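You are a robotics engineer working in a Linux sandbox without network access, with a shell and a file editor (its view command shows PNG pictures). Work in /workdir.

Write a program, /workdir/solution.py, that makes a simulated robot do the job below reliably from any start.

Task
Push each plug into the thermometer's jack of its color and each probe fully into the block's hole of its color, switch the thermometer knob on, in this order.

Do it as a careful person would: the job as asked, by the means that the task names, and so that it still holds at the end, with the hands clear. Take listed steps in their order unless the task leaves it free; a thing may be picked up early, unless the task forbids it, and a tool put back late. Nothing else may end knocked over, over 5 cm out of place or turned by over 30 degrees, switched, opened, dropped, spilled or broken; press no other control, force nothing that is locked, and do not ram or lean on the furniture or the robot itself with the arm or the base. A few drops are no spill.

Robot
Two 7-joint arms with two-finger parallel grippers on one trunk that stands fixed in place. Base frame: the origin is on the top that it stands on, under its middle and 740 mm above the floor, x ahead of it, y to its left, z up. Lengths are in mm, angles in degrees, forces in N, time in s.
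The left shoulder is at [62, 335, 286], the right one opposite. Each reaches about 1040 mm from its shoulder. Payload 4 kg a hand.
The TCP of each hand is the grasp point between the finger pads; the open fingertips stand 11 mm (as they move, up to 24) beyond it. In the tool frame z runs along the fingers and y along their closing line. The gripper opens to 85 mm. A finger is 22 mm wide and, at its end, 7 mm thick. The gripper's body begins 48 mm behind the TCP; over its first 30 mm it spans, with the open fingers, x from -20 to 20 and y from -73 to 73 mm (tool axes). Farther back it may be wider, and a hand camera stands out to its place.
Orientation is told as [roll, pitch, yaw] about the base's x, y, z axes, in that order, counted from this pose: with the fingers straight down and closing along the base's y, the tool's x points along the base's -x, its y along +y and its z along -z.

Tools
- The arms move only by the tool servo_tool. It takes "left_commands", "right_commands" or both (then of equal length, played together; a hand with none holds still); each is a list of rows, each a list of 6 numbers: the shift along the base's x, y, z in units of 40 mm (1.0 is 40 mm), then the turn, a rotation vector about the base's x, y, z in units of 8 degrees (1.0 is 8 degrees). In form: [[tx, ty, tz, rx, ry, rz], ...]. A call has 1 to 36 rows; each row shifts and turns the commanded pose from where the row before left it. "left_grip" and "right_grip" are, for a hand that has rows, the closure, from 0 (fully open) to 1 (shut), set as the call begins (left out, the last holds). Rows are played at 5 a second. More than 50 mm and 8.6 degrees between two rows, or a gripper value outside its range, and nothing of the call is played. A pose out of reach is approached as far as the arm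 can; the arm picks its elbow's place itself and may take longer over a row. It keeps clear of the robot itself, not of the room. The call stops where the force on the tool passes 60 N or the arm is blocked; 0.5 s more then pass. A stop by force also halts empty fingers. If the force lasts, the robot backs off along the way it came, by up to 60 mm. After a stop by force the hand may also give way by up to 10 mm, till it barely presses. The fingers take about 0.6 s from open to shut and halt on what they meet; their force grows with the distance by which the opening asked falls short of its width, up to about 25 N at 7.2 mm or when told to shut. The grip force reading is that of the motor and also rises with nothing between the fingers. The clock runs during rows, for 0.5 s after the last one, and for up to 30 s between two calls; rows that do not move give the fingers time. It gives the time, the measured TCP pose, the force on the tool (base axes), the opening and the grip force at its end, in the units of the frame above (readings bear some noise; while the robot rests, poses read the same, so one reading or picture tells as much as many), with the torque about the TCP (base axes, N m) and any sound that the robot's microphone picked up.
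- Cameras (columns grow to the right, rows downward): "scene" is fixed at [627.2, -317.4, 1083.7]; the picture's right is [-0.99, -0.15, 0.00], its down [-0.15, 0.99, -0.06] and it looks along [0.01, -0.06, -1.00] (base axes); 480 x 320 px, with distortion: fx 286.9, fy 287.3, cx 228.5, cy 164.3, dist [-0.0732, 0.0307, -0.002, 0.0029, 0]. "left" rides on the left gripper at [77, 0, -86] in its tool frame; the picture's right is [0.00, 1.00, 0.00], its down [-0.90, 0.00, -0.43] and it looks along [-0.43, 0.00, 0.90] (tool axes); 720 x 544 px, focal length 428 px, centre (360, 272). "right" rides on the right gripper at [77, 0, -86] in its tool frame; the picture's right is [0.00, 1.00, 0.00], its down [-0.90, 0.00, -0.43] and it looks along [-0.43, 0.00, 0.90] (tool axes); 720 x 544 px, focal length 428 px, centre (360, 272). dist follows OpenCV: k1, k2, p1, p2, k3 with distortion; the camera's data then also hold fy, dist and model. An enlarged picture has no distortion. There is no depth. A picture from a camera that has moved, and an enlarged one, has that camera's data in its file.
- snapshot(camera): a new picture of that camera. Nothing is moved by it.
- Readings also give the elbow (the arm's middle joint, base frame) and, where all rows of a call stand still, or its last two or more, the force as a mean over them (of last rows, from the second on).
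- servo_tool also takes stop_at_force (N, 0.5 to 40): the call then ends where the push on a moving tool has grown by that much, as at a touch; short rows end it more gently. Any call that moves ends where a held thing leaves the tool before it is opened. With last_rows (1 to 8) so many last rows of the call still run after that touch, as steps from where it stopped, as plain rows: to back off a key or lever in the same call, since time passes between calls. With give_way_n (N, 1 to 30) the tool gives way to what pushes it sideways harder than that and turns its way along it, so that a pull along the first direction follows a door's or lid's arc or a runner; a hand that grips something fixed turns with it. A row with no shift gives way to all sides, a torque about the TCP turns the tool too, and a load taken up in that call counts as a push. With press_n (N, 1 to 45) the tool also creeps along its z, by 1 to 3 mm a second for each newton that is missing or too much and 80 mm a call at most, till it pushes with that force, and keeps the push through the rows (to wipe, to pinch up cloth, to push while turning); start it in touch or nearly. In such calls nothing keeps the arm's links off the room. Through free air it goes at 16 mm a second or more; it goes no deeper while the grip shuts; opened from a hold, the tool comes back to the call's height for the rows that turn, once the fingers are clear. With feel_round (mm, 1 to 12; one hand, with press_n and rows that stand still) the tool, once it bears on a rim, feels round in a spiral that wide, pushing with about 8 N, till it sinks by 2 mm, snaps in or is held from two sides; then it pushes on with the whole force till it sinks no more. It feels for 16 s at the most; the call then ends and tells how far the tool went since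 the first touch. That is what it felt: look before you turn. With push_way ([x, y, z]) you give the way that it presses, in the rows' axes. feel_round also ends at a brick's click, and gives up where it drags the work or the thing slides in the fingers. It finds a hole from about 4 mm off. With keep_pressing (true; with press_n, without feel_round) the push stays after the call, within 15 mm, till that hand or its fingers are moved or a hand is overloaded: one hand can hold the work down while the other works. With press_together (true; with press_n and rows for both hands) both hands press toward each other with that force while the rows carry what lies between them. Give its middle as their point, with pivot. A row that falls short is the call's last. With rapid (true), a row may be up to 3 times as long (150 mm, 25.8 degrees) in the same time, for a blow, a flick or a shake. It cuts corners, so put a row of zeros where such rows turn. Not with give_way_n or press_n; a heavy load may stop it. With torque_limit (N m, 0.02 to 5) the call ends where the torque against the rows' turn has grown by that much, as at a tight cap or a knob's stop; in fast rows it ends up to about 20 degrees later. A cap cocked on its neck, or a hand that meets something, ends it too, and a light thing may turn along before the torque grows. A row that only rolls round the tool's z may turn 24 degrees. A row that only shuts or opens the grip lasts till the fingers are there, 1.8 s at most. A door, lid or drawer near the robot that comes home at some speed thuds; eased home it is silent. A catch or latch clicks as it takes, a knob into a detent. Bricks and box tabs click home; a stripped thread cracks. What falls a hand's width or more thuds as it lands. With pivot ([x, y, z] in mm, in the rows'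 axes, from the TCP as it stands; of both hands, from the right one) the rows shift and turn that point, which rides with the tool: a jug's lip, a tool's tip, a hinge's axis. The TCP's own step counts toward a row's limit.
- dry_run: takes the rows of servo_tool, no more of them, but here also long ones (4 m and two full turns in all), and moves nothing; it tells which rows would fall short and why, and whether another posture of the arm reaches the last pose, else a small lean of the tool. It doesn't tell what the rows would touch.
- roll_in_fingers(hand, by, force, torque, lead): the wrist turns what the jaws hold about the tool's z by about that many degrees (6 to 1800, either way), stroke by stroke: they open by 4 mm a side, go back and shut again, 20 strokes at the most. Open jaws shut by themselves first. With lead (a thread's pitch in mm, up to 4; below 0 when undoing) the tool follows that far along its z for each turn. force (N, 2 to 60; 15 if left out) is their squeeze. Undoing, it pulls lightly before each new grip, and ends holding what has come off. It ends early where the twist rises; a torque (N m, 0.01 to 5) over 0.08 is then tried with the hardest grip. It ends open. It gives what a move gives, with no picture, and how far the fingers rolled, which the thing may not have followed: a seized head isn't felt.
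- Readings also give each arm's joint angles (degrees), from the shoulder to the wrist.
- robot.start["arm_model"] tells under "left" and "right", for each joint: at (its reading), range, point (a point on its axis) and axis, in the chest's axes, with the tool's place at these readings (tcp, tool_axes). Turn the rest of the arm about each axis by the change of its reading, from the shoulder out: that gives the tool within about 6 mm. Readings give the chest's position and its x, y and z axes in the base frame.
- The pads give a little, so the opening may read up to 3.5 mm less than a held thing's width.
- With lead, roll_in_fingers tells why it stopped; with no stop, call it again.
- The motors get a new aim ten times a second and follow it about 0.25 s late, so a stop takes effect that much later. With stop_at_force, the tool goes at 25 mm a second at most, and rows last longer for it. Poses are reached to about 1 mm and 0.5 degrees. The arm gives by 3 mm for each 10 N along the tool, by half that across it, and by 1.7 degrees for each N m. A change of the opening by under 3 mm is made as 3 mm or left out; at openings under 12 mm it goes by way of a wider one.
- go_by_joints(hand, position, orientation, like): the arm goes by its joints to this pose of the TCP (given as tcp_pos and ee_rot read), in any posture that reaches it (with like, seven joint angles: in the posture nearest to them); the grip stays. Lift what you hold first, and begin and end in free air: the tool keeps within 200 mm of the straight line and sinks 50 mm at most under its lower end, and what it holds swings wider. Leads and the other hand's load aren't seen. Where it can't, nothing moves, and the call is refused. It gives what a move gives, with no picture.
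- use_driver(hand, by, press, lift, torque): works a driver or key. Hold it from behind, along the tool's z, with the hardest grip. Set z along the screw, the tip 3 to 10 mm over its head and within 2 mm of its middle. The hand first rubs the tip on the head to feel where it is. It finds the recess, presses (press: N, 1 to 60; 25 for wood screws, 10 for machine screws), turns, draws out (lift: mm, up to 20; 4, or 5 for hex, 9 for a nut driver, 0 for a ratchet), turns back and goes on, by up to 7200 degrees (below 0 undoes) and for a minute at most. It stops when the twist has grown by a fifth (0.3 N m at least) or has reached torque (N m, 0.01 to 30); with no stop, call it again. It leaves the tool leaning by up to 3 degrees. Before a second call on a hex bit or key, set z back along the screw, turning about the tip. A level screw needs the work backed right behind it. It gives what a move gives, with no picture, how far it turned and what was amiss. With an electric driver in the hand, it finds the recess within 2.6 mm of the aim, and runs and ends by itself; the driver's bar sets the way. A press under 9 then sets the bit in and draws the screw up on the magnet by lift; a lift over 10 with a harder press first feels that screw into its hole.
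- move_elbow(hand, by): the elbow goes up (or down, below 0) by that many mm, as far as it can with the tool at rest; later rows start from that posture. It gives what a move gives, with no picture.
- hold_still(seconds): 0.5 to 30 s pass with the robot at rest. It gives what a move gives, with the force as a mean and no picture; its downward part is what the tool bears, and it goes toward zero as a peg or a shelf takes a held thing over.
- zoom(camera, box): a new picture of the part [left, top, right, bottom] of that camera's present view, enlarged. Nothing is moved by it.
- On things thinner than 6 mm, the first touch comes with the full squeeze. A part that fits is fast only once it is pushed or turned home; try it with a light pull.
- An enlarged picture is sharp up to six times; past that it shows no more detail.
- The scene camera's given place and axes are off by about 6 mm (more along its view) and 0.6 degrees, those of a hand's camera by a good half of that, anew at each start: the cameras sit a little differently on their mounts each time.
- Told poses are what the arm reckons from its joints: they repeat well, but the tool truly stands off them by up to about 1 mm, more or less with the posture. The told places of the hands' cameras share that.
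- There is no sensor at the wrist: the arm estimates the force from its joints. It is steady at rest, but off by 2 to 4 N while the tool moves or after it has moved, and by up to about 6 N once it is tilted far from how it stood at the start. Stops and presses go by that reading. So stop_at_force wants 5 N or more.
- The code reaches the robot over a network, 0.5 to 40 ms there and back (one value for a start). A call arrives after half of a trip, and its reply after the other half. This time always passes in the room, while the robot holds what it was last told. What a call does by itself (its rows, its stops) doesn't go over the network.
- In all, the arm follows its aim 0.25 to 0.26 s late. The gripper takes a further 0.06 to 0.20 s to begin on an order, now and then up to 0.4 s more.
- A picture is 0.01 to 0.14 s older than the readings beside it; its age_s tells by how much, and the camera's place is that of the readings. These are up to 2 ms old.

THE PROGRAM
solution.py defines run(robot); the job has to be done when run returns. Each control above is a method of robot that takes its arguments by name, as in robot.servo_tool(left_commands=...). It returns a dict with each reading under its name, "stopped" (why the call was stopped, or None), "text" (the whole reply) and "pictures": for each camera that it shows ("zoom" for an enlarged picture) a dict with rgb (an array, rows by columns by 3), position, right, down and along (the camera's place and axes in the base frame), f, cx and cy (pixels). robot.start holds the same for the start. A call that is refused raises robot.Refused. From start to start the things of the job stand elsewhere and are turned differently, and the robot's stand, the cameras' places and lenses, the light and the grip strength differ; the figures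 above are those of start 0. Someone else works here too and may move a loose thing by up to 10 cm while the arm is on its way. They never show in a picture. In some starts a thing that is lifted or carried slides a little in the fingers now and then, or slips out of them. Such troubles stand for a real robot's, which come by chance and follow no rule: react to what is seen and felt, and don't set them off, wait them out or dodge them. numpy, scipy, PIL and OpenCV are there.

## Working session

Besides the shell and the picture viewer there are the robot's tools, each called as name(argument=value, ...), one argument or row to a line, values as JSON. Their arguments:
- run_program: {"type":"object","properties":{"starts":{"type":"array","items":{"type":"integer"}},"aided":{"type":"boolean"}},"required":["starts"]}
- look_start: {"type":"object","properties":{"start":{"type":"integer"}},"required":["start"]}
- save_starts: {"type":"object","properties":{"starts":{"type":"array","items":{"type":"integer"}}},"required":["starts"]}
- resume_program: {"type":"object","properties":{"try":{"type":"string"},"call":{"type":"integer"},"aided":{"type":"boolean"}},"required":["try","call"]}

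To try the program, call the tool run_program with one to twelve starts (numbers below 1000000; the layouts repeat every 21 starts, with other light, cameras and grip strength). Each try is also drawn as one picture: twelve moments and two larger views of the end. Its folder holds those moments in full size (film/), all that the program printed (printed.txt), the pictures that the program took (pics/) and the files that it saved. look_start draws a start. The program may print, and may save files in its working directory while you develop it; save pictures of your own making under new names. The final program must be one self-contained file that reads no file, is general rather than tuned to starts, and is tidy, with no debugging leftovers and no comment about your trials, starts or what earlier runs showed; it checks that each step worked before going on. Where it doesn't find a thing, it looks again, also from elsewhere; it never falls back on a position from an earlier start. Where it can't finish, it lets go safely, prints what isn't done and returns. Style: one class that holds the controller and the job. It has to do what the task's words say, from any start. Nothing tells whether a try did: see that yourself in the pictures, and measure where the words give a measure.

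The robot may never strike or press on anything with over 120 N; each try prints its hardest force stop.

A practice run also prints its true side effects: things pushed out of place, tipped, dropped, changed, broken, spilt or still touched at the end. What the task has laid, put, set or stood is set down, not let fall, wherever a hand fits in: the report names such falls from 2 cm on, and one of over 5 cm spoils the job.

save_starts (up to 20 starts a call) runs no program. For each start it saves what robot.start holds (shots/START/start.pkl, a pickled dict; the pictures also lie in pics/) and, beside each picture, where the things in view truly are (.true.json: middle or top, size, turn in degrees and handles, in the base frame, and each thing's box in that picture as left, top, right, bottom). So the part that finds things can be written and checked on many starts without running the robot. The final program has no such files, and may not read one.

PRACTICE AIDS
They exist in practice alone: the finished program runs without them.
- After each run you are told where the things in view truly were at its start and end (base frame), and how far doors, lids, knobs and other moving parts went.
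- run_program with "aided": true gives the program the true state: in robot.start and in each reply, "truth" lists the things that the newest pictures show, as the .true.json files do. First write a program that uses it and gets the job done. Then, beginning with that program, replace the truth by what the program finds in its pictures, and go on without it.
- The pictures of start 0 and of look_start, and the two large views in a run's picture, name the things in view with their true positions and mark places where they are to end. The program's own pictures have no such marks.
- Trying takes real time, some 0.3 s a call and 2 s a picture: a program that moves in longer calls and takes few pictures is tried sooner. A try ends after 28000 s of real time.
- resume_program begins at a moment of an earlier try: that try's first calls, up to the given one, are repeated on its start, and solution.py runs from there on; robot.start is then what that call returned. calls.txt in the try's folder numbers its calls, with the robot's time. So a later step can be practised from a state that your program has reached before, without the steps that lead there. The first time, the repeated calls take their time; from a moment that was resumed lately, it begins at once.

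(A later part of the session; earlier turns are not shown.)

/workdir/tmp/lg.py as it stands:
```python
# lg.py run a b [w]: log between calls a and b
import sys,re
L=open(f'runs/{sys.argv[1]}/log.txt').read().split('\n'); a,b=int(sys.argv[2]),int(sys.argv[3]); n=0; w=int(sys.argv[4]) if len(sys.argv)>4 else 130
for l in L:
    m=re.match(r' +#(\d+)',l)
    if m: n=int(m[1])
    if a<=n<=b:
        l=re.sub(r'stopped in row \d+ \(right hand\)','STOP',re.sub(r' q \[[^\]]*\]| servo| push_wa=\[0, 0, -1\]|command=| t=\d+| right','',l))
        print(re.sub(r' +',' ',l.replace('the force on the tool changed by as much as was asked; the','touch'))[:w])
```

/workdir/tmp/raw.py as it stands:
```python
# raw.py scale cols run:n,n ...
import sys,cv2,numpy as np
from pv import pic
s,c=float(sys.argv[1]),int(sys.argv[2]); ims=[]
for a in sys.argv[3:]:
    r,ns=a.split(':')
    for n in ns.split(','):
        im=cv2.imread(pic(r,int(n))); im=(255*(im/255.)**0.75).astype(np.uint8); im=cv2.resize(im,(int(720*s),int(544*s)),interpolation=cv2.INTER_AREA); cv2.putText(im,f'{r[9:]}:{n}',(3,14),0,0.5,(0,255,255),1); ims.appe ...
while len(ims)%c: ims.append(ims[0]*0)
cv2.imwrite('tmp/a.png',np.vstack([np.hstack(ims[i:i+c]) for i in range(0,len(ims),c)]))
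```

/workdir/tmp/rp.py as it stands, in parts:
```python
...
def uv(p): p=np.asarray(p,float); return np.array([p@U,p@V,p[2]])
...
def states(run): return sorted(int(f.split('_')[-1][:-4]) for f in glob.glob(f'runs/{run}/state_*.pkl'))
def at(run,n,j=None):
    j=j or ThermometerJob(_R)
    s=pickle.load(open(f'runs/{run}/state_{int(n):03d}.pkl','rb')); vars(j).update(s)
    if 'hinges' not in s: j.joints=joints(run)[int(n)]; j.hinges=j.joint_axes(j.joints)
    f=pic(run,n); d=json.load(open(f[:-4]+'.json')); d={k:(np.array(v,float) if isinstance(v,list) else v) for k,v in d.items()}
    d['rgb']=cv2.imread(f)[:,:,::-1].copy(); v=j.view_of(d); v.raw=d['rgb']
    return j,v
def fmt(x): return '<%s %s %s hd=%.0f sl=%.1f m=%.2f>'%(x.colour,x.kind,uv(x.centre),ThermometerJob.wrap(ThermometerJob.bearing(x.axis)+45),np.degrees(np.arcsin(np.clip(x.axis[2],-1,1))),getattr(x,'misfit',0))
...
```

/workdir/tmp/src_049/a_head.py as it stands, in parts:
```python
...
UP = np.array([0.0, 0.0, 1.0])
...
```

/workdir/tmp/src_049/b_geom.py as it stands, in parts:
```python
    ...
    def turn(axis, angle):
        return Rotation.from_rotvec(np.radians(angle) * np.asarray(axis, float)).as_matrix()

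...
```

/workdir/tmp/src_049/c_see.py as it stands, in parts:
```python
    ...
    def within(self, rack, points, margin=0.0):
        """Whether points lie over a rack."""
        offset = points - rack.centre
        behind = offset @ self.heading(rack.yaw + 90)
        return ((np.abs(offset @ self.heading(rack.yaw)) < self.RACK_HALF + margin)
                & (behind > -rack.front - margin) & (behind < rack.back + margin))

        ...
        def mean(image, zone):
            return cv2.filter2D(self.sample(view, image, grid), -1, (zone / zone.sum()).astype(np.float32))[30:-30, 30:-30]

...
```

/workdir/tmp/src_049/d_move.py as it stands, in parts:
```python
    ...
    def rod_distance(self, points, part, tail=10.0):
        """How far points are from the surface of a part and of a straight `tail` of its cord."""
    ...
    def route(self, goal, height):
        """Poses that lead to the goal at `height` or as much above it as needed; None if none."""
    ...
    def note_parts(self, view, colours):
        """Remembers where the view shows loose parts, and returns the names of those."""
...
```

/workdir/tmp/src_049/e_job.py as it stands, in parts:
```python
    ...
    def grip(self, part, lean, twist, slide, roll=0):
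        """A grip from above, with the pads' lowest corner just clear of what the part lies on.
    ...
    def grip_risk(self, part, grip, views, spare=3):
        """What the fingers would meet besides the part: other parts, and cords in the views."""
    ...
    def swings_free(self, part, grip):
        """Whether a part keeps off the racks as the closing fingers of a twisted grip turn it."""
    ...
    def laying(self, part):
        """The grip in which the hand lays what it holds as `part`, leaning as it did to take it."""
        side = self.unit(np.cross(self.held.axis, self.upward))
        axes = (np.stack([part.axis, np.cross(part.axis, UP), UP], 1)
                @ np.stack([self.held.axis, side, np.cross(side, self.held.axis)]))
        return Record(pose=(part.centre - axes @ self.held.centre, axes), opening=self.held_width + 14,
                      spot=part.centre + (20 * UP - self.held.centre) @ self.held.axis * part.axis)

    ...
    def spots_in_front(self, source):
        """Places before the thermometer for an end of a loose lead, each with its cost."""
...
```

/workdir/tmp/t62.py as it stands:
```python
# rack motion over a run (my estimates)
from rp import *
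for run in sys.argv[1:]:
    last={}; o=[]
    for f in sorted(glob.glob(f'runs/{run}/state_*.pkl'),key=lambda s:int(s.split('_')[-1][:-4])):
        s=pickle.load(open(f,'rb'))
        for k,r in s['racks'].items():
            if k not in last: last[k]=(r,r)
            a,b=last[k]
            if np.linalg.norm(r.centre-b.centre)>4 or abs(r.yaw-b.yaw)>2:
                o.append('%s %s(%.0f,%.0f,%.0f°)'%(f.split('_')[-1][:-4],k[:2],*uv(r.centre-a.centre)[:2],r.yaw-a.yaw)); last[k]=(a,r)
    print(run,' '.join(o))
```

```bash
cd /workdir && cat src/c_see.py | sed -n 1,446p
```

```text
    # ------------------------------------------------------------------ pictures

    def view_of(self, picture):
        """A picture with its camera, a soft mask for each colour and the fingers' shadow."""
        rgb = cv2.GaussianBlur(picture["rgb"].astype(np.float32), (0, 0), 0.7) + 6
        red, blue = np.log(rgb[..., 0] / rgb[..., 1]), np.log(rgb[..., 2] / rgb[..., 1])
        wood = np.clip((0.35 * red - 0.6 * blue) / 0.4825, 0, 1)
        vivid = np.hypot(red - 0.35 * wood, blue + 0.6 * wood)
        hue = np.degrees(np.arctan2(blue + 0.3, red - 0.2))
        masks = {name: np.clip((vivid / level - 0.3) / 0.7, 0, 1)
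                 * (np.abs(self.wrap(hue - middle)) < width)
                 for name, (middle, width, level) in self.COLOURS.items()}
        rows, columns = np.indices(red.shape) + 0.5
        rays = self.unit(np.dstack([columns - picture["cx"], rows - picture["cy"],
                                    np.full(red.shape, picture["f"])]))
        told = np.stack([picture[name] for name in ("right", "down", "along")], 1)
        view = Record(rgb=np.sqrt(rgb), shade=np.log(rgb.mean(2)), masks=masks, rays=rays,
                      f=picture["f"], middle=np.array([picture["cx"], picture["cy"]]) - 0.5,
                      told=(np.array(picture["position"]), told), hinges=self.hinges,
                      tool=(self.tcp, self.axes))
        view.origin, view.axes = self.mounted(view, self.mount, self.offsets)
        in_tool = rays @ (self.axes.T @ view.axes).T
        origin = (view.origin - self.tcp) @ self.axes
        hidden = np.zeros(red.shape, bool)
        for face in (12.0, 4.0, -4.0, -12.0):
            reach = (face - origin[0]) / np.minimum(in_tool[..., 0], -1e-3)
            y, z = (origin[k] + reach * in_tool[..., k] for k in (1, 2))
            beside, behind = np.abs(y) - self.opening / 2, self.finger_reach(self.opening) - z
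            hidden |= (behind > -1) & (beside > -0.7) & ((beside < 17) | (behind > 32 + face))
        view.open = (~hidden).astype(np.float32)
        return view

    @staticmethod
    def finger_reach(opening):
        """How far the fingertips stand beyond the TCP."""
        return float(np.interp(opening, [12, 34, 60, 85], [24, 23.3, 19, 11]))

    def mounted(self, view, mount, offsets):
        """The camera's place and axes, corrected for the joints and for how it sits on its mount."""
        origin, axes = self.corrected(view.told, view.hinges, offsets)
        return origin + axes @ mount[:3], axes @ Rotation.from_rotvec(mount[3:], degrees=True).as_matrix()

    @staticmethod
    def project(view, points):
        local = (points - view.origin) @ view.axes
        return view.f * local[..., :2] / np.maximum(local[..., 2:], 1.0) + view.middle

    def sample(self, view, image, points):
        """The image's values at a two-dimensional array of points in the room."""
        pixels = np.clip(self.project(view, points), -9, 9999).astype(np.float32)
        return cv2.remap(image, pixels[..., 0], pixels[..., 1], cv2.INTER_LINEAR)

    def plane_grid(self, centre, half, step=1.0, yaw=0.0):
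        """A level square of points; columns run along `yaw` and rows to its left."""
        span = np.arange(-half, half + step / 2, step)
        return (centre + span[None, :, None] * self.heading(yaw)
                + span[:, None, None] * self.heading(yaw + 90))

    @staticmethod
    def on_level(origin, rays, height):
        return origin + rays * ((height - origin[2]) / np.minimum(rays[..., 2:], -1e-3))

    # ------------------------------------------------------------------ thermometer and block

    def find_rack(self, view, kind, near, half, known=None):
        """Finds a row of five coloured discs at the height of this rack, or returns None."""
        size, step = self.RACKS[kind], 2.0
        grid = self.plane_grid(np.array([near[0], near[1], size.top]), half + 100, step)
        radius = np.hypot(*np.mgrid[-10:11, -10:11]) * step
        inside, ring = (radius > 5) & (radius < 13), (radius > 15.5) & (radius < 20)
        kernel = (inside / inside.sum() - ring / ring.sum()).astype(np.float32)
        discs = {name: cv2.filter2D(self.sample(view, mask * view.open, grid), -1, kernel)
                 for name, mask in view.masks.items()}
        slots = [discs[name] for name in known.order] if known else [np.max(list(discs.values()), 0)] * 5
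        facing = self.bearing(near - self.shoulder) - 90
        best, count = (0.0,), len(grid) - 100
        for yaw in known.yaw + np.arange(-30, 31, 1.5) if known else facing + np.arange(-90, 90, 1.5):
            shifts = np.round(50 + np.outer(np.arange(-2, 3), self.heading(yaw)[:2])
                              * self.SOCKET_STEP / step).astype(int)
            total = sum(disc[y:y + count, x:x + count] for disc, (x, y) in zip(slots, shifts))
            y, x = np.unravel_index(total.argmax(), total.shape)
            if total[y, x] > best[0]:
                best = total[y, x], yaw, grid[y + 50, x + 50], shifts + (x, y)
        if best[0] < (1.9 if known else 3.5):
            return None
        order = known.order if known else [max(discs, key=lambda name: discs[name][y, x])
                                           for x, y in best[3]]
        if len(set(order)) < 5:
            return None
        return Record(kind=kind, centre=best[2], yaw=float(best[1]), order=order, **vars(size),
                      faintest=min(discs[name][y, x] for name, (x, y) in zip(order, best[3])))

    def disc_middles(self, view, rack):
        """Rays (camera axes) to the middles of the discs whose rims show, and their places."""
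        spokes = self.heading(np.arange(0, 360, 7.5))
        radii = self.DISC_RADIUS + np.arange(-4.875, 4, 0.25)
        rays, places = [], []
        for slot, colour in enumerate(rack.order):
            centre = self.socket(rack, colour)
            clear = view.open - sum(mask for name, mask in view.masks.items() if name != colour)
            for _ in range(3):
                points = centre + spokes[:, None] * radii[None, :, None]
                profile = self.sample(view, view.masks[colour], points)
                level = profile[:, :4].mean(1)
                good = ((level > 0.6) & (profile[:, -4:].mean(1) < 0.15)
                        & (self.sample(view, clear, points).min(1) > 0.6))
                if good.sum() < 12:
                    break
                edge = 0.25 * np.minimum(profile[good] / level[good, None], 1).sum(1) - 4.5
                fit = least_squares(lambda x: np.append(spokes[good, :2] @ x[:2] + x[2] - edge, x[2] / 2),
                                    np.zeros(3), loss="cauchy", f_scale=0.3)
                centre = centre + [*fit.x[:2], 0]
            if good.sum() >= 24 and np.sum(np.abs(fit.fun) < 0.5) >= 22:
                rays.append((centre - view.origin) @ view.axes)
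                places.append((slot - 2) * self.SOCKET_STEP)
        return np.reshape(rays, (-1, 3)), np.array(places)

    def disc_errors(self, origin, axes, discs, top, pose):
        points = self.on_level(origin, discs[0] @ axes.T, top)
        return (points[:, :2] - pose[:2] - np.outer(discs[1], self.heading(pose[2])[:2])).ravel()

    def refine_rack(self, view, rack):
        """The rack fitted to the rims of its discs, or None where too few of them show."""
        discs = self.disc_middles(view, rack)
        if len(discs[1]) < 2:
            return None
        fit = least_squares(lambda pose: self.disc_errors(view.origin, view.axes, discs, rack.top, pose),
                            [*rack.centre[:2], rack.yaw], loss="soft_l1", f_scale=0.4)
        misses = np.sort(np.linalg.norm(fit.fun.reshape(-1, 2), axis=1))
        if misses[-2 if len(misses) > 3 else -1] > 0.7 + 0.008 * np.ptp(discs[1]):
            return None
        return Record(**{**vars(rack), "centre": np.array([*fit.x[:2], rack.top]), "yaw": fit.x[2]})

    def calibrate(self, views):
        """Fits the camera's mount and the joints' offsets to views of the racks from several sides.
        Returns both, and how far the discs then are from agreeing."""
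        found = [(view, self.find_rack(view, kind, rack.centre, 20, rack))
                 for view in views for kind, rack in self.racks.items()]
        sightings = [(view, rack, self.disc_middles(view, rack)) for view, rack in found if rack]
        spread = np.repeat([3.0, 0.25, 0.08], [3, 3, 7])

        def errors(x):
            poses = dict(zip(self.racks, x[13:].reshape(2, 3)))
            return np.concatenate([0.3 * x[:13] / spread] + [
                self.disc_errors(*self.mounted(view, x[:6], x[6:13]), discs, rack.top, poses[rack.kind])
                for view, rack, discs in sightings])

        fit = least_squares(errors, np.concatenate(
            [self.mount, self.offsets] + [[*rack.centre[:2], rack.yaw] for rack in self.racks.values()]), loss="soft_l1")
        return fit.x[:6], fit.x[6:13], float(np.sqrt(np.mean(fit.fun[13:] ** 2)))

    def find_table(self, view, rack):
        """The table's front edge: the longest step from dark to bright before the thermometer."""
        best = (0.0,)
        for yaw in rack.yaw + np.arange(-25, 25.1, 0.5):
            grid = self.plane_grid(rack.centre * (1, 1, 0), 330, 3.0, yaw)[:72]
            seen = self.sample(view, view.open, grid) > 0.99
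            strip = self.sample(view, view.shade, grid)
            steps = (np.clip(strip[2:] - strip[:-2], -0.5, 0.5) * (seen[2:] & seen[:-2])).sum(1)
            if steps.max() > best[0]:
                best = steps.max(), yaw, grid[steps.argmax() + 1, 110]
        if best[0] < 12:
            return None
        return Record(yaw=best[1], front=best[2], along=self.heading(best[1]),
                      inward=self.heading(best[1] + 90))

    # ------------------------------------------------------------------ plugs and probes

    def outside(self, origin, rays, part, pin=False):
        """How far each ray passes outside a part's coloured outline, or that of its pin."""
        size = self.PARTS[part.kind]
        offset, cos = origin - part.centre, rays @ part.axis
        sin = np.sqrt(np.maximum(1 - cos ** 2, 1e-6))
        across = np.abs(rays @ np.cross(part.axis, offset)) / sin
        along = (offset @ part.axis - cos * (rays @ offset)) / sin
        end, wide = size.half, 0.65 * size.radius
        pieces = [(self.POINT - end - size.pin, -end, 2.0), (1.2 - end - size.pin, -end, 0.5)] if pin else [
            (-end, end, size.radius), (end, end + 3, wide), (end + 3, end + 6, wide / 2 + 1.2),
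            (end + 6, end + 10, 2.5), (end + 10, end + 14, 1.6)]
        return np.min([np.maximum(across - radius,
                                  np.abs(along - (low + high) / 2 * sin) - (high - low) / 2 * sin
                                  - np.abs(cos) * np.sqrt(np.maximum(radius ** 2 - across ** 2, 0)))
                       for low, high, radius in pieces], 0)

    def patch(self, view, part, margin):
        """The pixels round a part that nothing hides: their rays and colour values."""
        distance = np.linalg.norm(part.centre - view.origin)
        x, y = self.project(view, part.centre).astype(int)
        half, stride = int((40 + margin) * 1.5 * view.f / distance), max(1, int(0.6 * view.f / distance))
        window = np.s_[max(y - half, 0):max(y + half, 0):stride, max(x - half, 0):max(x + half, 0):stride]
        rays = view.rays[window].reshape(-1, 3) @ view.axes.T
        others = sum(mask[window] for name, mask in view.masks.items() if name != part.colour)
        keep = ((view.open[window] - others).ravel() > 0.6) & (self.outside(view.origin, rays, part) < margin)
        for rack in self.racks.values():
            keep &= np.linalg.norm(self.on_level(view.origin, rays, rack.top) - self.socket(rack, part.colour),
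                                   axis=1) > self.DISC_RADIUS + 1
        return Record(origin=view.origin, rays=rays[keep], pixel=distance / view.f, stride=stride,
                      values=view.masks[part.colour][window].ravel()[keep])

    def fit_outline(self, views, shape, spread):
        """Fits shape(x), a part, to its colour in the views; x stays within about `spread` of 0.

        The part comes back with its misfit (0 is perfect), the share of it that was in view and
        the share of it in which its colour was missing.
        """
        x = np.zeros(len(spread))
        for blur in (1.5, 0.0):
            patches = [self.patch(view, shape(x), 3 + 3 * blur) for view in views]

            def cover(patch, part):
                gap = self.outside(patch.origin, patch.rays, part) + self.THINNING.get(part.colour, 0) * patch.pixel
                return 0.5 - 0.5 * np.tanh(gap / (2 * max(blur, 0.55 * patch.pixel)))

            def errors(x):
                part = shape(x)
                return np.concatenate([(cover(p, part) - p.values) * p.pixel * p.stride for p in patches]
                                      + [0.5 * x / spread])

            x = least_squares(errors, x, max_nfev=20, xtol=1e-3, ftol=1e-4, method="lm").x
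        part = shape(x)
        patches = [self.patch(view, part, 5) for view in views]
        models = [cover(patch, part) for patch in patches]
        part.misfit = max(float(np.sum((model - patch.values) ** 2) + 1) / (model.sum() + 1)
                          for model, patch in zip(models, patches))
        part.missing = max(float(model @ (1 - patch.values) + 1) / (model.sum() + 1)
                           for model, patch in zip(models, patches))
        half = self.PARTS[part.kind].half
        line = part.centre + np.linspace(-half - 3, half + 14, 12)[None, :, None] * part.axis
        part.seen = min(float(self.sample(view, view.open, line).mean()) for view in views)
        return part

    def fit_lying(self, views, part, free):
        """Refines a part's pose; its height and slope are `free` only with two views or more."""
        yaw, slope = self.bearing(part.axis), np.degrees(np.arcsin(part.axis[2]))

        def shape(x):
            rise = np.radians(slope + x[4])
            return Record(colour=part.colour, kind=part.kind, centre=part.centre + x[:3],
                          axis=self.heading(yaw + x[3]) * np.cos(rise) + UP * np.sin(rise))

        spread = np.array([20, 20, 10, 40, 20] if free else [20, 20, 0.05, 40, 0.1])
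        return self.fit_outline(views, shape, spread)

    def fit_anyhow(self, views, part):
        """A part fitted to several views: lying as given, or else raised and sloping."""
        flat, guesses = self.fit_lying(views, part, False), [part]
        if flat.misfit > 0.3:
            ray = (views[0].origin - part.centre) / (views[0].origin - part.centre)[2]
            guesses += [Record(colour=part.colour, kind=part.kind, centre=part.centre + rise * ray,
                               axis=self.unit(self.heading(self.bearing(part.axis)) + slope * UP))
                        for rise, slope in product((-15, 0, 15, 30, 50, 70, 90), (-0.6, 0, 0.6))]
        size = self.PARTS[part.kind]
        raised = [fit for fit in (self.fit_lying(views, guess, True) for guess in guesses)
                  if fit.centre[2] > size.radius + size.half * abs(fit.axis[2]) - 2 and fit.misfit < flat.misfit - 0.04]
        return min([flat] + raised, key=lambda fit: fit.misfit)

    def within(self, rack, points, margin=0.0):
        """Whether points lie over a rack."""
        offset = points - rack.centre
        behind = offset @ self.heading(rack.yaw + 90)
        return ((np.abs(offset @ self.heading(rack.yaw)) < self.RACK_HALF + margin)
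                & (behind > -rack.front - margin) & (behind < rack.back + margin))

    def seated_part(self, colour, kind):
        centre = self.socket(self.racks[kind], colour) + self.PARTS[kind].half * UP
        return Record(colour=colour, kind=kind, centre=centre, axis=UP)

    def find_parts(self, view, colour, limit=0.25):
        """The plugs and probes of a colour that lie loose in the view and fit within a limit,
        best fit first."""
        rays = view.rays @ view.axes.T
        mask = (view.masks[colour] * view.open > 0.45) & (rays[..., 2] < -0.25)
        for kind, rack in self.racks.items():
            on_top = self.on_level(view.origin, rays[mask], rack.top)
            loose = np.linalg.norm(on_top - self.socket(rack, colour), axis=1) > self.DISC_RADIUS + 2
            if (colour, kind) in self.seated:
                loose &= self.outside(view.origin, rays[mask], self.seated_part(colour, kind)) > 2.5
            mask[mask] = loose
        mask = cv2.morphologyEx(mask.astype(np.uint8), cv2.MORPH_CLOSE, np.ones((3, 3), np.uint8))
        pixel = (view.origin[2] - 6) / np.maximum(-rays[..., 2], 0.25) / view.f
        width = cv2.distanceTransform(mask, cv2.DIST_L2, 5) * pixel
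        count, labels = cv2.connectedComponents((width > 3.9).astype(np.uint8))
        found = []
        for label in range(1, count):
            blob = rays[labels == label]
            floor = 0.0
            for rack in self.racks.values():
                if self.within(rack, self.on_level(view.origin, blob.mean(0), rack.top + 6)):
                    floor = rack.top
            points = self.on_level(view.origin, blob, floor + 6.5)
            centre = points.mean(0)
            inward = (centre - self.table.front) @ self.table.inward
            if (len(points) < 8 or width[labels == label].max() > 11
                    or not -15 < inward < self.TABLE_DEPTH + 15 or np.ptp(points, axis=0).max() > 80):
                continue
            axis = np.linalg.eigh(np.cov(points.T))[1][:, 2]
            guesses = [Record(colour=colour, kind=kind, axis=self.heading(self.bearing(axis) + flip),
                              centre=np.array([*centre[:2], floor + size.radius]))
                       for (kind, size), flip in product(self.PARTS.items(), (0, 180))
                       if (colour, kind) not in self.seated]
            fits = [self.fit_lying([view], guess, False) for guess in guesses]
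            found += sorted((fit for fit in fits if fit.seen > 0.95), key=lambda fit: fit.misfit)[:1]
        return sorted((part for part in found if part.misfit < limit), key=lambda part: part.misfit)

    def fit_held(self, first, second, hole):
        """The held part, in the room, fitted to two views with different things behind it.

        Its body is the colour that both views share, and what changes between them lies behind
        it. Its rear face is brighter than its side. A needle shows against the disc round `hole`.
        """
        part, axes = self.in_room(self.held, second.tool), second.tool[1]
        size, origin = self.PARTS[part.kind], second.origin
        ways = np.stack([part.axis, axes[:, 1], np.cross(part.axis, axes[:, 1])])
        scale = np.linalg.norm(part.centre - origin) / second.f
        body = np.minimum(1.5 * np.minimum(first.masks[part.colour], second.masks[part.colour]), 1)
        change = np.linalg.norm(2 * np.log(first.rgb / second.rgb), axis=2)
        # Between the pads the body mirrors the fingers, so colour that is missing counts little
        # unless something behind it shows there. The cord does not count at all.
        behind = 0.2 + 0.8 * np.clip((change - 0.5) / 0.4, 0, 1)
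        thick = cv2.morphologyEx(body, cv2.MORPH_OPEN, cv2.getStructuringElement(cv2.MORPH_ELLIPSE, (21, 21)))
        thick[int(self.project(second, part.centre + size.half * part.axis)[1]):] = 1
        window = np.s_[190:450:2, 310:410]
        free = ((second.open > 0) & (body < thick + 0.3))[window]
        rays, body, behind = second.rays[window][free] @ second.axes.T, body[window][free], behind[window][free]
        disc = self.plane_grid(hole, 12.5, 0.5)
        radius = np.linalg.norm(disc - hole, axis=2)
        others = sum(mask for name, mask in second.masks.items() if name != part.colour)
        shown = ((radius > 3.8) & (radius < 12.5) & (self.sample(second, second.open - others, disc) > 0.7)
                 & (part.kind == "probe"))
        disc_rays = self.unit(disc - origin)[shown]
        bare = 1 - self.sample(second, second.masks[part.colour], disc)[shown]
        arc = np.radians(np.arange(-50, 51, 10))[:, None]
        shades = {soft: cv2.GaussianBlur(first.shade + second.shade, (0, 0), 1.5 * soft) / 2 for soft in (1.5, 0.5)}

        def shape(x):
            axis = self.unit(self.turn(axes[:, 1], x[3]) @ part.axis + np.radians(x[4]) * axes[:, 1])
            return Record(colour=part.colour, kind=part.kind, axis=axis,
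                          centre=part.centre + x[:3] @ ways + size.half / 2 * (part.axis - axis))

        def errors(x, soft, keep):
            trial = shape(x)
            miss = 0.5 - 0.5 * np.tanh(self.outside(origin, rays[keep], trial) / soft) - body[keep]
            miss *= np.where(miss > 0, behind[keep], 1.0)
            needle = 0.5 - 0.5 * np.tanh(self.outside(origin, disc_rays, trial, True) / soft) - bare
            spokes = np.cos(arc) * np.cross(axes[:, 1], trial.axis) + np.sin(arc) * axes[:, 1]
            rim = trial.centre + (size.half - 0.7) * trial.axis + np.stack(
                [(size.radius + step) * spokes for step in (-0.5 - soft / 2, 0.5 + soft / 2)])
            face, side = self.sample(second, shades[soft], rim)
            return np.concatenate([1.4 * scale * miss, 0.5 * needle, 2 * np.exp(2 * np.minimum(side - face, 0)),
                                   np.arcsinh(x / (2.5, 2.0, 1.0, 5.0, 0.7))])

        fits = []
        for slide, pitch in product((0, -8, 8), (0, -6, 6, -15, 15, -28, 28)):
            x = np.array([slide, 0, 0, pitch, 0], float)
            for soft, margin in ((1.5, 9), (0.5, 3)):
                keep = self.outside(origin, rays, shape(x)) < margin
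                x = least_squares(lambda y: errors(x + y - 1, soft, keep), np.ones(5), method="lm", diff_step=0.1,
                                  max_nfev=70, xtol=1e-3, ftol=1e-3).x + x - 1
            fits.append((np.sum(errors(x, 0.5, np.s_[:]) ** 2), *x))
        misfit, *x = min(fits)
        return Record(**vars(shape(np.array(x))), misfit=misfit)

    def find_hole(self, view, colour, near, reach):
        """The middle of a socket's dark hole in its bright rim, or None where it does not show."""
        step = 0.2
        grid = self.plane_grid(near, reach + 6, step)
        radius = np.hypot(*np.mgrid[-30:31, -30:31]) * step

        def mean(image, zone):
            return cv2.filter2D(self.sample(view, image, grid), -1, (zone / zone.sum()).astype(np.float32))[30:-30, 30:-30]

        contrast = mean(view.shade, (radius > 2.3) & (radius < 2.9)) - mean(view.shade, radius < 1.8)
        disc = mean(view.masks[colour], radius > 4) * mean(1 - view.masks[colour], radius < 2.8)
        y, x = np.unravel_index((contrast + disc).argmax(), disc.shape)
        return grid[y + 30, x + 30] if contrast[y, x] > 0.3 and disc[y, x] > 0.3 else None

    def find_point(self, view, part):
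        """How far a needle's point, seen against its disc, is off its expected place; None if unseen."""
        sight = self.unit(self.tip(part) - view.origin)
        onward = self.unit(sight * (sight @ part.axis) - part.axis)
        ways = np.stack([onward, np.cross(sight, onward)])
        arc = np.radians(np.arange(-90, 91, 10))
        spokes = np.c_[np.cos(arc), np.sin(arc)] @ ways
        steps = np.mgrid[-8:8.1:0.2, -2.4:2.5:0.2].reshape(2, -1).T @ ways
        centres = (self.tip(part) + self.POINT * part.axis + steps)[:, None]
        scores = np.mean([(self.sample(view, view.masks[part.colour], centres + (2 + gap) * spokes)
                           - self.sample(view, view.masks[part.colour], centres + (2 - gap) * spokes)).mean(1)
                          for gap in (0.3, 0.7)], 0)
        step = steps[scores.argmax()]
        return step - sight * step[2] / sight[2] if scores.max() > 0.5 else None

    def standing_out(self, view, colour, kind):
        """About how far a part stands out of its socket, by its rear end; None if it is not there."""
        size = self.PARTS[kind]
        steps = np.mgrid[-1.4:1.5:0.7, -1.4:1.5:0.7, -2:size.pin + 1:0.5].reshape(3, -1).T
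        end = self.socket(self.racks[kind], colour) + (size.height - 0.7) * UP
        across = self.unit(np.cross(UP, view.origin - end))
        arc = np.radians(np.r_[-145:146:10])
        spokes = np.outer(np.cos(arc), np.cross(across, UP)) + np.outer(np.sin(arc), across)
        inner = np.vstack([end + (size.radius - 0.9) * spokes] + [
            end + rise * UP + side * width * across for side in (-1, 1) for rise, width in ((7, 2.2), (9, 1.8))])
        outer = inner + 1.6 * np.vstack([spokes, -across, -across, across, across])
        inner, outer = inner + steps[:, None], outer + steps[:, None]
        edge = np.linalg.norm(self.sample(view, view.rgb, inner) - self.sample(view, view.rgb, outer), axis=2)
        inside, around = (self.sample(view, view.masks[colour], points) for points in (inner, outer))
        scores = (inside * (np.minimum(edge / 5, 1) + 1 - around)).mean(1) / 2 - 0.003 * np.sum(steps[:, :2] ** 2, 1)
        return float(steps[scores.argmax(), 2]) if scores.max() > 0.28 else None

    def arch_side(self, view):
        """To which side the held part's cord arches: 1 for the picture's right, -1 for its left."""
        part = self.in_room(self.held, view.tool)
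        x, y = self.project(view, part.centre + (self.PARTS[part.kind].half + 8) * part.axis).astype(int)
        mask = (view.masks[part.colour] * view.open > 0.5).astype(np.uint8)
        near = cv2.morphologyEx(mask, cv2.MORPH_OPEN, np.ones((5, 5), np.uint8))[:y + 50]
        return 1 if near[:, x + 25:].sum() > near[:, :x - 25].sum() else -1

    def cords_near(self, view, colour, hole, inner, outer):
        """The colours of other leads that show between two distances from a hole."""
        grid = self.plane_grid(hole + 1.5 * UP, outer + 0.5, 0.5)
        distance = np.linalg.norm(grid - hole, axis=2)
        ring = grid[(inner <= distance) & (distance < outer)][None]
        return {name for name, mask in view.masks.items()
                if name != colour and np.sum(self.sample(view, mask * view.open, ring) > 0.7) > 30}

    def foreign_area(self, view, colour, middle, across, along):
        """How many square mm another lead covers at most of a rectangle, given by its half sides."""
        steps = [np.linspace(-side, side, round(2 * np.linalg.norm(side))) for side in (across, along)]
        # A cord's blurred edge can pass for another colour, so thin fringes are left out.
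        return max(int(cv2.morphologyEx(np.uint8(self.sample(view, mask, middle + steps[0][:, None] + steps[1]) > 0.5),
                                        cv2.MORPH_OPEN, np.ones((2, 2))).sum())
                   for name, mask in view.masks.items() if name != colour)

    def crosses(self, view, colour, others, middle):
        """Whether one of some other leads reaches into the loop in which a loose lead lies."""
        grid = self.plane_grid(middle * (1, 1, 0) + 3 * UP, 140)
        rays = self.unit(grid - view.origin)
        bare = ~np.any([self.within(rack, self.on_level(view.origin, rays, rack.top), 3)
                        for rack in self.racks.values()], 0)
        shown = (bare & (self.sample(view, view.masks[name] * view.open, grid) > 0.55) for name in (colour, *others))
        own, *foreign = (cv2.morphologyEx(np.uint8(mask), cv2.MORPH_OPEN, np.ones((2, 2))) for mask in shown)
        if not own.any():
            return False
        loop = cv2.fillConvexPoly(np.zeros_like(own), cv2.convexHull(cv2.findNonZero(own)), 1)
        inside, beside = cv2.erode(loop, np.ones((9, 9))), cv2.dilate(own, np.ones((9, 9)))
        return any(min(np.sum(inside & other), np.sum(beside & other)) > 20 for other in foreign)
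```

```bash
cd /workdir && export PYTHONPATH=$PYTHONPATH:tmp && python3 tmp/raw.py 0.8 2 042_start118:7,294,816,825
```

```text
(no output)
```

View /workdir/tmp/a.png

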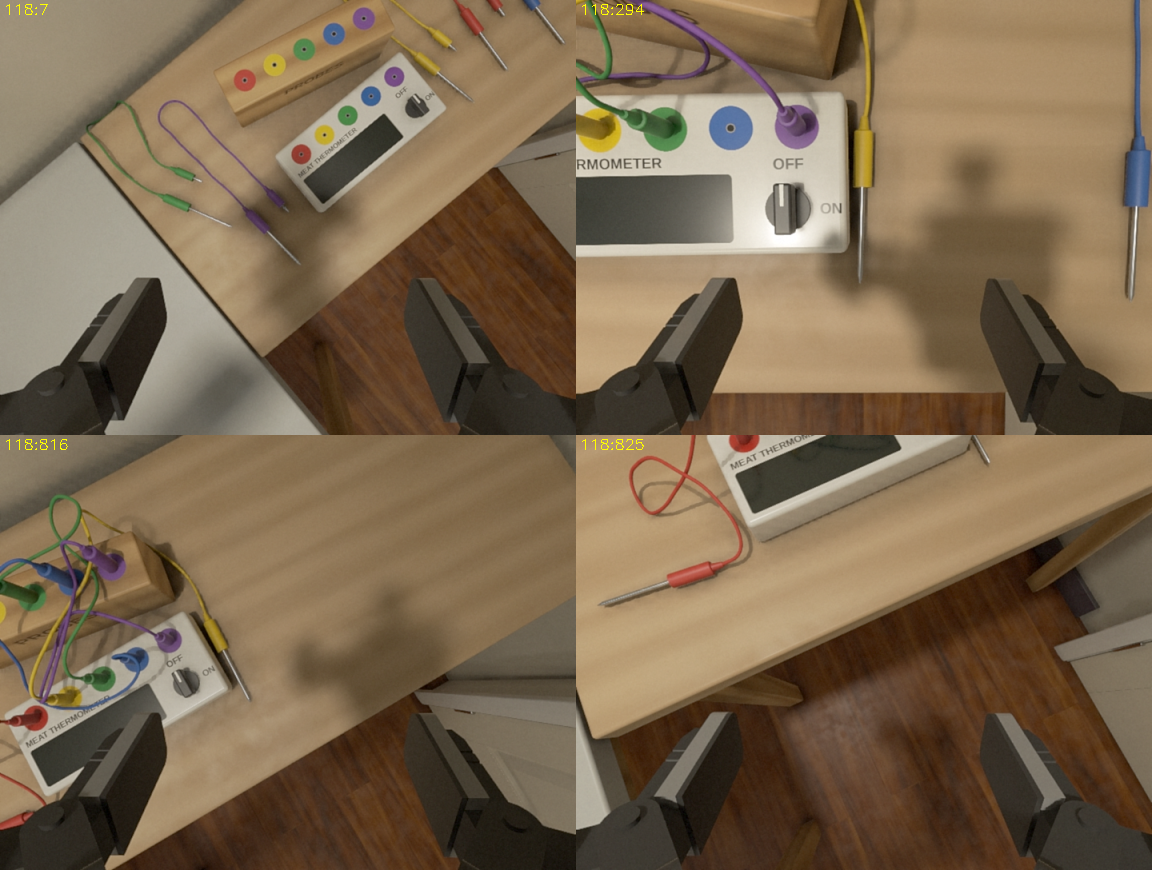

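```bash
cd /workdir && export PYTHONPATH=$PYTHONPATH:tmp && cat > tmp/t110.py <<'E'
from rp import *
j,v=at('042_start118',294)
j.note_parts(v,j.COLOURS); p=j.loose['yellow','probe']; print(fmt(p),uv(j.racks['plug'].centre),j.racks['plug'].yaw+45)
for slide in (-48,-62,-70,-76,-80):
  ok=[]
  for lean,tw,flip,roll in product((0,-20,20,-35,35,-45,-55,50),(0,-15,15,-28,28,-40,40,-50,50),(0,180),(0,)):
    g=j.grip(p,lean,tw+flip,slide,roll); r=j.grip_risk(p,g,[v])
    if r is not None: ok.append((round(r),lean,tw+flip,round(g.room,1),j.swings_free(p,g)))
  print(slide,len(ok),sorted(ok)[:8])
E
python3 tmp/t110.py; python3 tmp/raw.py 0.6 3 042_start99:228,236,249,254,256,259; python3 tmp/lg.py 042_start99 226 260 150 | grep -v '^ #.*grip' | head -70
```

```text
<yellow probe [830.6 177.8   7. ] hd=88 sl=0.0 m=0.09> [704.9 193.8  34. ] 0.7136155185975426
-48 0 []
-62 6 [(0, -35, 50, 4.1, False), (0, -20, 50, 4.4, False), (0, 0, 50, 4.1, False), (0, 0, 230, 4.1, False), (0, 20, 230, 4.4, False), (0, 35, 230, 4.1, False)]
-70 16 [(0, -45, 40, 6.1, False), (0, -35, 40, 4.9, False), (0, -35, 50, 12.1, False), (0, -35, 230, 3.7, False), (0, -20, 40, 5.4, False), (0, -20, 50, 12.4, False), (0, -20, 230, 7.3, False), (0, 0, 40, 5.8, False)]
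-76 26 [(0, -55, 28, 5.3, False), (0, -45, 28, 6.0, False), (0, -45, 40, 12.1, False), (0, -35, 28, 4.6, False), (0, -35, 40, 10.9, False), (0, -35, 50, 13.5, False), (0, -35, 230, 4.7, False), (0, -20, 28, 5.3, False)]
-80 36 [(0, -55, 15, 4.3, False), (0, -55, 28, 9.3, False), (0, -45, 15, 5.1, False), (0, -45, 28, 10.0, False), (0, -45, 40, 14.6, False), (0, -35, 15, 3.6, False), (0, -35, 28, 8.6, False), (0, -35, 40, 13.7, False)]
 #226 11 [863.2 64.6 301.9] F [-0.5 -1.1 -0.3] w 85.2 
 #227 snapshot
loose (<red probe c=[956.7 319.9 7. ] hd=34 sl=-0 m=0.06>,<yellow probe c=[840.3 164.7 7. ] hd=114 sl=-0 m=0.15>,<green probe c=[437.4 132.5 7. ] hd=2
> inspect ((red,plug))
 #228 10 [962.7 193.4 144.8] F [-2. -2.3 0.2] w 85.2 
 #229 snapshot
< inspect (<red plug c=[1017.8 240. 6. ] hd=123 sl=0 m=0.05>,<view 229>)
 truth [1018.9 238.3 6. ] hd 304.0 tilt 90 err [0. 0.1 0. ]
 #230 8 [894.3 279.1 223.1] F [-1.5 -0.3 0.4] w 85.2 
 #231 snapshot
< entangled False
> inspect ((red,plug))
 #232 8 [962.6 193.7 143.9] F [-1.5 -1.5 0.8] w 85.2 
 #233 snapshot
< inspect (<red plug c=[1018.1 239.9 6. ] hd=123 sl=0 m=0.05>,<view 233>)
 truth [1018.9 238.3 6. ] hd 304.0 tilt 90 err [ 0.2 -0.1 0. ]
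< choose_grip None
< choose_grip <grip -55 220 0 r0 cost 41>
> hover (<red plug c=[1018.1 239.9 6. ] hd=123 sl=0 m=0.05>,<view 233>,<grip -55 220 0 r0 cost 41>)
 #235 15 [1006.5 243.2 78.2] F [-3. 1.2 2.3] w 45.1 
 #236 snapshot
< hover <red plug c=[1018. 239.7 6. ] hd=123 sl=0 m=0.07>
 truth [1018.9 238.3 6. ] hd 304.0 tilt 90 err [ 0.2 -0.3 0. ]
> pick (<red plug c=[1018. 239.7 6. ] hd=123 sl=0 m=0.07>,<grip -55 220 0 r0 cost -1>)
 #238 3 [1006.6 242.4 39.5] F [-1.5 -0.2 2.5] w 45.1 
 #239 7 stop_at=6 [1006.8 242.7 21.9] F [-1.3 2.3 3.6] w 45.1 
 #241 4 [1006.8 241.7 65.2] F [-2.3 1.6 2.5] w 12.4 
 #242 snapshot
< snagged False
> lay_down ()
 #243 36 [578.3 58.6 110.5] F [ 1.3 -1.3 -1.5] w 12.4 
 #244 7 [553.9 51.2 54. ] F [ 0.4 -0.3 -0.8] w 12.4 
> let_go (<red plug c=[540.3 50.8 6. ] hd=0 sl=0>)
 #245 13 stop_at=6 [554.7 50.9 23.2] F [ 1.1 0.3 -0.2] w 12.4 STOP: touch
 #247 4 [578.6 51. 85.1] F [ 1. -1.6 -1.8] w 25.9 
> inspect ((red,plug))
 #248 19 [540.2 -21. 144.5] F [-0.3 -1.3 -1.5] w 25.9 heard: thud
 #249 snapshot
> sweep (((red,plug)))
 #250 10 [609.7 90.5 346.4] F [-1.2 -1.6 -1.3] w 25.9 
 #251 snapshot
loose (<red plug c=[814. 191.4 40. ] hd=-122 sl=-0 m=0.11>,<green probe c=[437.2 132.8 7. ] hd=20 sl=0 m=0.06>,<purple probe c=[555.7 265.1 7. ] hd=53
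 #252 11 [813.5 120. 177.1] F [-0.9 -0.9 -0.6] w 25.9 
 #253 snapshot
> sweep (((red,plug)),3)
 #254 11 [609. 90.1 346.1] F [-1.8 -2. -0.6] w 25.9 
 #255 snapshot
 #256 11 [863.3 64.7 301.9] F [-1.4 -1. -0. ] w 25.9 
 #257 snapshot
 #258 9 [699.5 179.2 276.9] F [-1.6 -0.4 -0.3] w 25.9 
 #259 snapshot
loose (<red plug c=[813.5 191. 40. ] hd=-122 sl=-0 m=0.10>,<green probe c=[437.4 133.4 7. ] hd=20 sl=0 m=0.07>,<purple probe c=[555.3 265.3 7. ] hd=53
> examine (<red plug c=[813.5 191. 40. ] hd=-122 sl=-0 m=0.10>,<view 255>)
 #260 11 [734.6 124.5 157.1] F [-1.7 -1.3 0.3] w 25.9 
```

```bash
cd /workdir && export PYTHONPATH=$PYTHONPATH:tmp && python3 tmp/raw.py 0.6 3 042_start99:225,227,242,249,251,259
```

```text
(no output)
```

View /workdir/tmp/a.png

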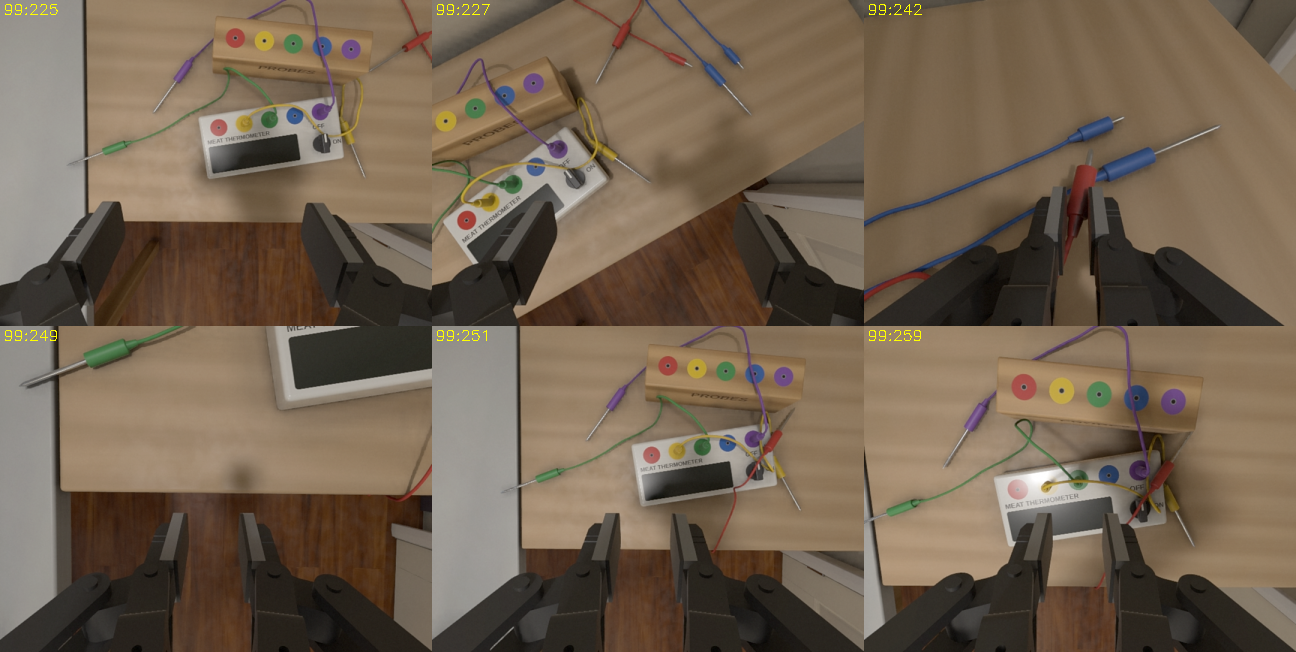

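```bash
cd /workdir && export PYTHONPATH=$PYTHONPATH:tmp && cat > tmp/t111.py <<'E'
from rp import *
j,v=at('042_start99',242)
j.overview=[at('042_start99',n)[1] for n in (225,227)]
j.held_width=12; 
p=j.sources['red','plug']; g=j.grip(p,-55,220,0,0); j.upward=g.pose[1][2]
print([fmt(x) for x in j.loose.values()])
size=j.PARTS['plug']; others=list(j.loose.values()); R=[]
for cost,part in j.spots_in_front(p):
    line = part.centre + np.outer(np.linspace(-size.half - size.pin, size.half + 35, 12), part.axis)
    inward = (line - j.table.front) @ j.table.inward
    edge = min(inward.min() + size.pin / 3, inward[int(size.pin / 14):].min())
    if edge > 25 and not any(j.within(rack, line, 22).any() for rack in j.racks.values()):
        crowd = sum(max(0, 35 - j.rod_distance(line, other).min()) for other in others)
        c=cost + 2 * crowd + 1.5 * max(0, 55 - edge)
        r=j.grip_risk(part,j.laying(part),j.overview)
        if r is None: continue
        rs=[r]
        for angle in (-20,0,20):
            t=Record(**{**vars(part), "axis": j.turn(UP, angle) @ part.axis}); g=j.grip(t,28,0,6); k=j.grip_risk(t,g,j.overview)
            rs.append(500 if k is None else k+6*max(0,12-g.room))
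        R.append((round(c+np.mean(rs)),round(c),np.round(rs),fmt(part),part))
R.sort(key=lambda r:r[0]); seen=set()
for r in R:
    u=round(uv(r[4].centre)[0]/40)
    if u in seen: continue
    seen.add(u); l=j.laying(r[4]); print(*r[:4],bool(j.route((l.pose[0]+30*UP,l.pose[1]),110)))
E
python3 tmp/t111.py; python3 tmp/t62.py 042_start93; grep -A3 'hover <red plug' runs/042_start99/log.txt | head -0;  python3 tmp/lg.py 042_start99 266 276 150 | head -30
```

```text
['<red probe [955.2 319.5   7. ] hd=35 sl=0.0 m=0.08>', '<yellow probe [840.3 164.7   7. ] hd=114 sl=-0.0 m=0.15>', '<green probe [437.4 132.5   7. ] hd=20 sl=0.0 m=0.06>', '<purple probe [555.8 264.7   7. ] hd=53 sl=0.0 m=0.05>', '<blue plug [1099.6  200.3    6. ] hd=102 sl=0.0 m=0.08>', '<blue probe [1058.2  185.9    7. ] hd=101 sl=0.0 m=0.05>']
87 87 [0. 0. 0. 0.] <red plug [540.3  50.8   6. ] hd=0 sl=0.0 m=0.00> True
90 90 [0. 2. 0. 0.] <red plug [520.3  50.8   6. ] hd=0 sl=0.0 m=0.00> True
105 100 [ 0.  0.  0. 22.] <red plug [680.3  50.8   6. ] hd=-15 sl=0.0 m=0.00> True
233 104 [  0.   0.  19. 500.] <red plug [640.3  50.8   6. ] hd=-15 sl=0.0 m=0.00> True
243 106 [ 36.  10.   2. 500.] <red plug [820.3  60.9   6. ] hd=-180 sl=0.0 m=0.00> True
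251 114 [ 43.   0.   4. 500.] <red plug [800.3  50.9   6. ] hd=-180 sl=0.0 m=0.00> True
251 120 [ 24.   0.   0. 500.] <red plug [880.3  50.9   6. ] hd=-180 sl=0.0 m=0.00> True
262 117 [ 51.  10.  15. 500.] <red plug [760.3  50.9   6. ] hd=-180 sl=0.0 m=0.00> True
285 135 [ 26. 500.  31.  44.] <red plug [580.3  50.8   6. ] hd=150 sl=0.0 m=0.00> True
042_start93 284 pl(3,-3,0°) 756 pr(64,-63,37°) 774 pl(113,-29,17°)
 #266 snapshot
< inspect (<red plug c=[807.6 185.5 46.9] hd=50 sl=-15 m=0.28>,<view 266>)
 truth [ 730.4 -2.1 -212. ] hd 24.0 tilt 28 err [ 76. 186.1 259.4]
< choose_grip None
< choose_grip <grip -35 0 46 r0 cost 68>
> hover (<red plug c=[807.6 185.5 46.9] hd=50 sl=-15 m=0.28>,<view 266>,<grip -35 0 46 r0 cost 68>)
 #267 3 grip=0.47 [807.3 115. 185.2] F [ 0.9 -2.7 -1.7] w 44.9 
 #268 11 [834.2 216.9 112.3] F [-2.1 -0.7 0.8] w 44.9 
 #269 snapshot
< hover <red plug c=[807.5 185.1 46.9] hd=49 sl=-15 m=0.28>
 truth [ 730.4 -2.1 -212. ] hd 24.0 tilt 28 err [ 75.8 185.7 259.4]
> pick (<red plug c=[807.5 185.1 46.9] hd=49 sl=-15 m=0.28>,<grip -35 0 46 r0 cost -1>)
 #270 3 grip=0.75 [834.2 216.9 112.4] F [-2. -0.7 0.8] w 20.8 
 #271 3 [835.8 217.4 73. ] F [-1. -0.1 -0.5] w 20.8 
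 #272 7 stop_at=6 [835.9 217.6 56.1] F [-2.8 -1.6 2.7] w 20.8 
 #273 4 grip=1.0 [835.4 217.2 53.9] F [-2.1 -1.2 1.5] w 4.0 
 #274 3 grip=0.75 [835.7 216.9 53.9] F [-1.9 -1.9 1.2] w 21.6 
 #275 3 [822.9 202.8 104.7] F [-0.6 -0.9 -1.4] w 22.1 
!! pick the fingers did not close on it alone
> install ((red,plug))
> clear_socket ((red,plug))
 #276 3 grip=0.0 [823.3 203.2 105.1] F [-1. -1.4 -1. ] w 84.8 
```

```bash
cd /workdir && export PYTHONPATH=$PYTHONPATH:tmp && python3 tmp/lg.py 042_start93 730 778 175 | cut -c1-175; python3 tmp/raw.py 0.6 3 042_start93:$(python3 -c "
from rp import *
print(','.join(str(n) for n in states('042_start93') if 720<n<790))")
```

```text
 #730 move_ hand=right by=300 [688.9 188.1 326.3] F [0.8 2.5 1.7] w 84.8 
 #731 go_by hand=right positio=[619.6303395237188, -355.25262798951286, 325.8] orienta=[0.0, 42.00000000000001, 177.41542890231298] like=[-2.584571097687028, 10.07645847640162
 #732 11 [618.6 251.4 216.4] F [-0.5 1.5 0.8] w 84.8 
 #733 snapshot
 #734 3 grip=0.68 [618.6 251.4 216.7] F [-0.6 1.4 0.7] w 27.2 
 #735 13 [627.1 239.2 156.3] F [0.1 1.6 1.6] w 27.2 
 #736 snapshot
< standing_out 0.50
 #737 1 grip=0.88 [625.6 248.5 142.1] F [-0.4 1.3 1.3] w 10.4 
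 #738 3 [620.2 283.3 143. ] F [ 1.6 1.3 -1.3] w 10.4 
 #739 7 stop_at=6 [620.5 283.6 134.5] F [1.5 1.3 0.6] w 10.4 STOP: touch 
 #740 12 press_n=7.7 [620.5 283.6 134.1] F [1.7 1.1 7.2] w 10.4 
 #741 6 press_n=1.7 [620.5 283.8 134.5] F [1.5 1.4 2.9] w 10.4 
 #742 3 grip=0.68 [620.3 283.9 133.7] F [1.1 1.2 0.5] w 27.6 
 #743 1 [620.3 284.2 143.7] F [1.1 0.9 0.4] w 27.6 
 #744 3 [626.1 239.5 151.2] F [1.2 1.6 0.3] w 27.6 
< push_on_end 0.05
> install ((green,probe))
> push_on_end ((green,probe),9)
 #745 3 grip=0.68 [626.4 239.9 151.2] F [1.3 1.6 0.3] w 27.6 
 #746 6 [710.5 235.3 157.6] F [0.3 0.5 0.4] w 27.6 
 #747 snapshot
< standing_out 14.50
 #748 3 grip=0.0 [710.8 235.7 157.3] F [-0.8 1.2 1.4] w 84.8 
> go_home ()
 #749 14 [688.9 188.4 323. ] F [ -1.7 1.5 -10. ] w 84.0 
 #750 2 [689.1 186.6 325.8] F [ -0.1 2.3 -11. ] w 84.0 
 #751 11 [702.7 244.5 218.5] F [-2.4 1.8 0.6] w 84.8 
 #752 2 [702.7 245.3 216.5] F [-1.8 3.2 0. ] w 84.8 
 #753 snapshot
 #754 3 grip=0.68 [702.6 244.9 216.9] F [-1.8 3. -0.1] w 26.8 
 #755 14 [798.5 184.6 155.9] F [-0.6 2.1 0.7] w 26.8 
 #756 snapshot
< standing_out 1.00
 #757 1 grip=0.88 [794.1 192.1 142.9] F [-1.8 0.8 -0.1] w 10.0 
 #758 3 [774.7 221.3 142.5] F [ 3.2 -1.3 0.9] w 10.4 
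 #759 2 [773.9 221.3 142.8] F [ 3.1 -1. 0.6] w 10.4 
 #760 7 stop_at=6 [773.8 221.8 135.2] F [0.4 0.7 1.8] w 10.4 STOP: touch 
 #761 12 press_n=9.6 [774.1 221.5 134.6] F [0.3 0.8 8.3] w 10.4 
 #762 6 press_n=3.6 [773.9 221.5 135. ] F [0.9 1.5 4.9] w 10.4 
 #763 3 grip=0.68 [774.1 221.8 135. ] F [-0.8 1. -0.3] w 27.2 
 #764 1 [772.7 221.4 142.4] F [-0.1 0.9 -0.8] w 27.2 
 #765 3 [797.8 184.6 150.3] F [0.9 2.1 1.1] w 27.6 
< push_on_end 0.49
> install ((purple,probe))
> push_on_end ((purple,probe),9)
 #766 3 grip=0.68 [797.6 184.7 150.1] F [1. 1.7 0.8] w 27.6 
 #767 6 [858.6 228.5 159.3] F [1.4 2. 0.1] w 27.2 
 #768 snapshot
< standing_out 2.00
 #769 3 grip=0.0 [858.7 228.4 159.4] F [1.1 2. 0.2] w 84.8 
 #770 13 [834.2 231.4 217.4] F [-0.1 2.2 1.2] w 84.8 
 #771 snapshot
 #772 3 grip=0.68 [834.2 231.3 216.9] F [-0.1 2.2 1.1] w 26.8 
 #773 14 [857.8 225.6 156.1] F [1.1 0.8 1.5] w 26.8 
 #774 snapshot
< standing_out 3.00
 #775 1 grip=0.88 [854.1 234.8 143.6] F [-0.1 0.3 1.2] w 10.8 
 #776 3 [840.2 267. 143.7] F [-0.9 -1.5 -0.7] w 11.2 
 #777 7 stop_at=6 [839.8 267.2 138.5] F [-0.4 1.2 2.3] w 11.2 STOP: touch 
 #778 12 press_n=8.3 [840.1 267.6 137. ] F [-0.9 0.8 7.4] w 11.2 
```

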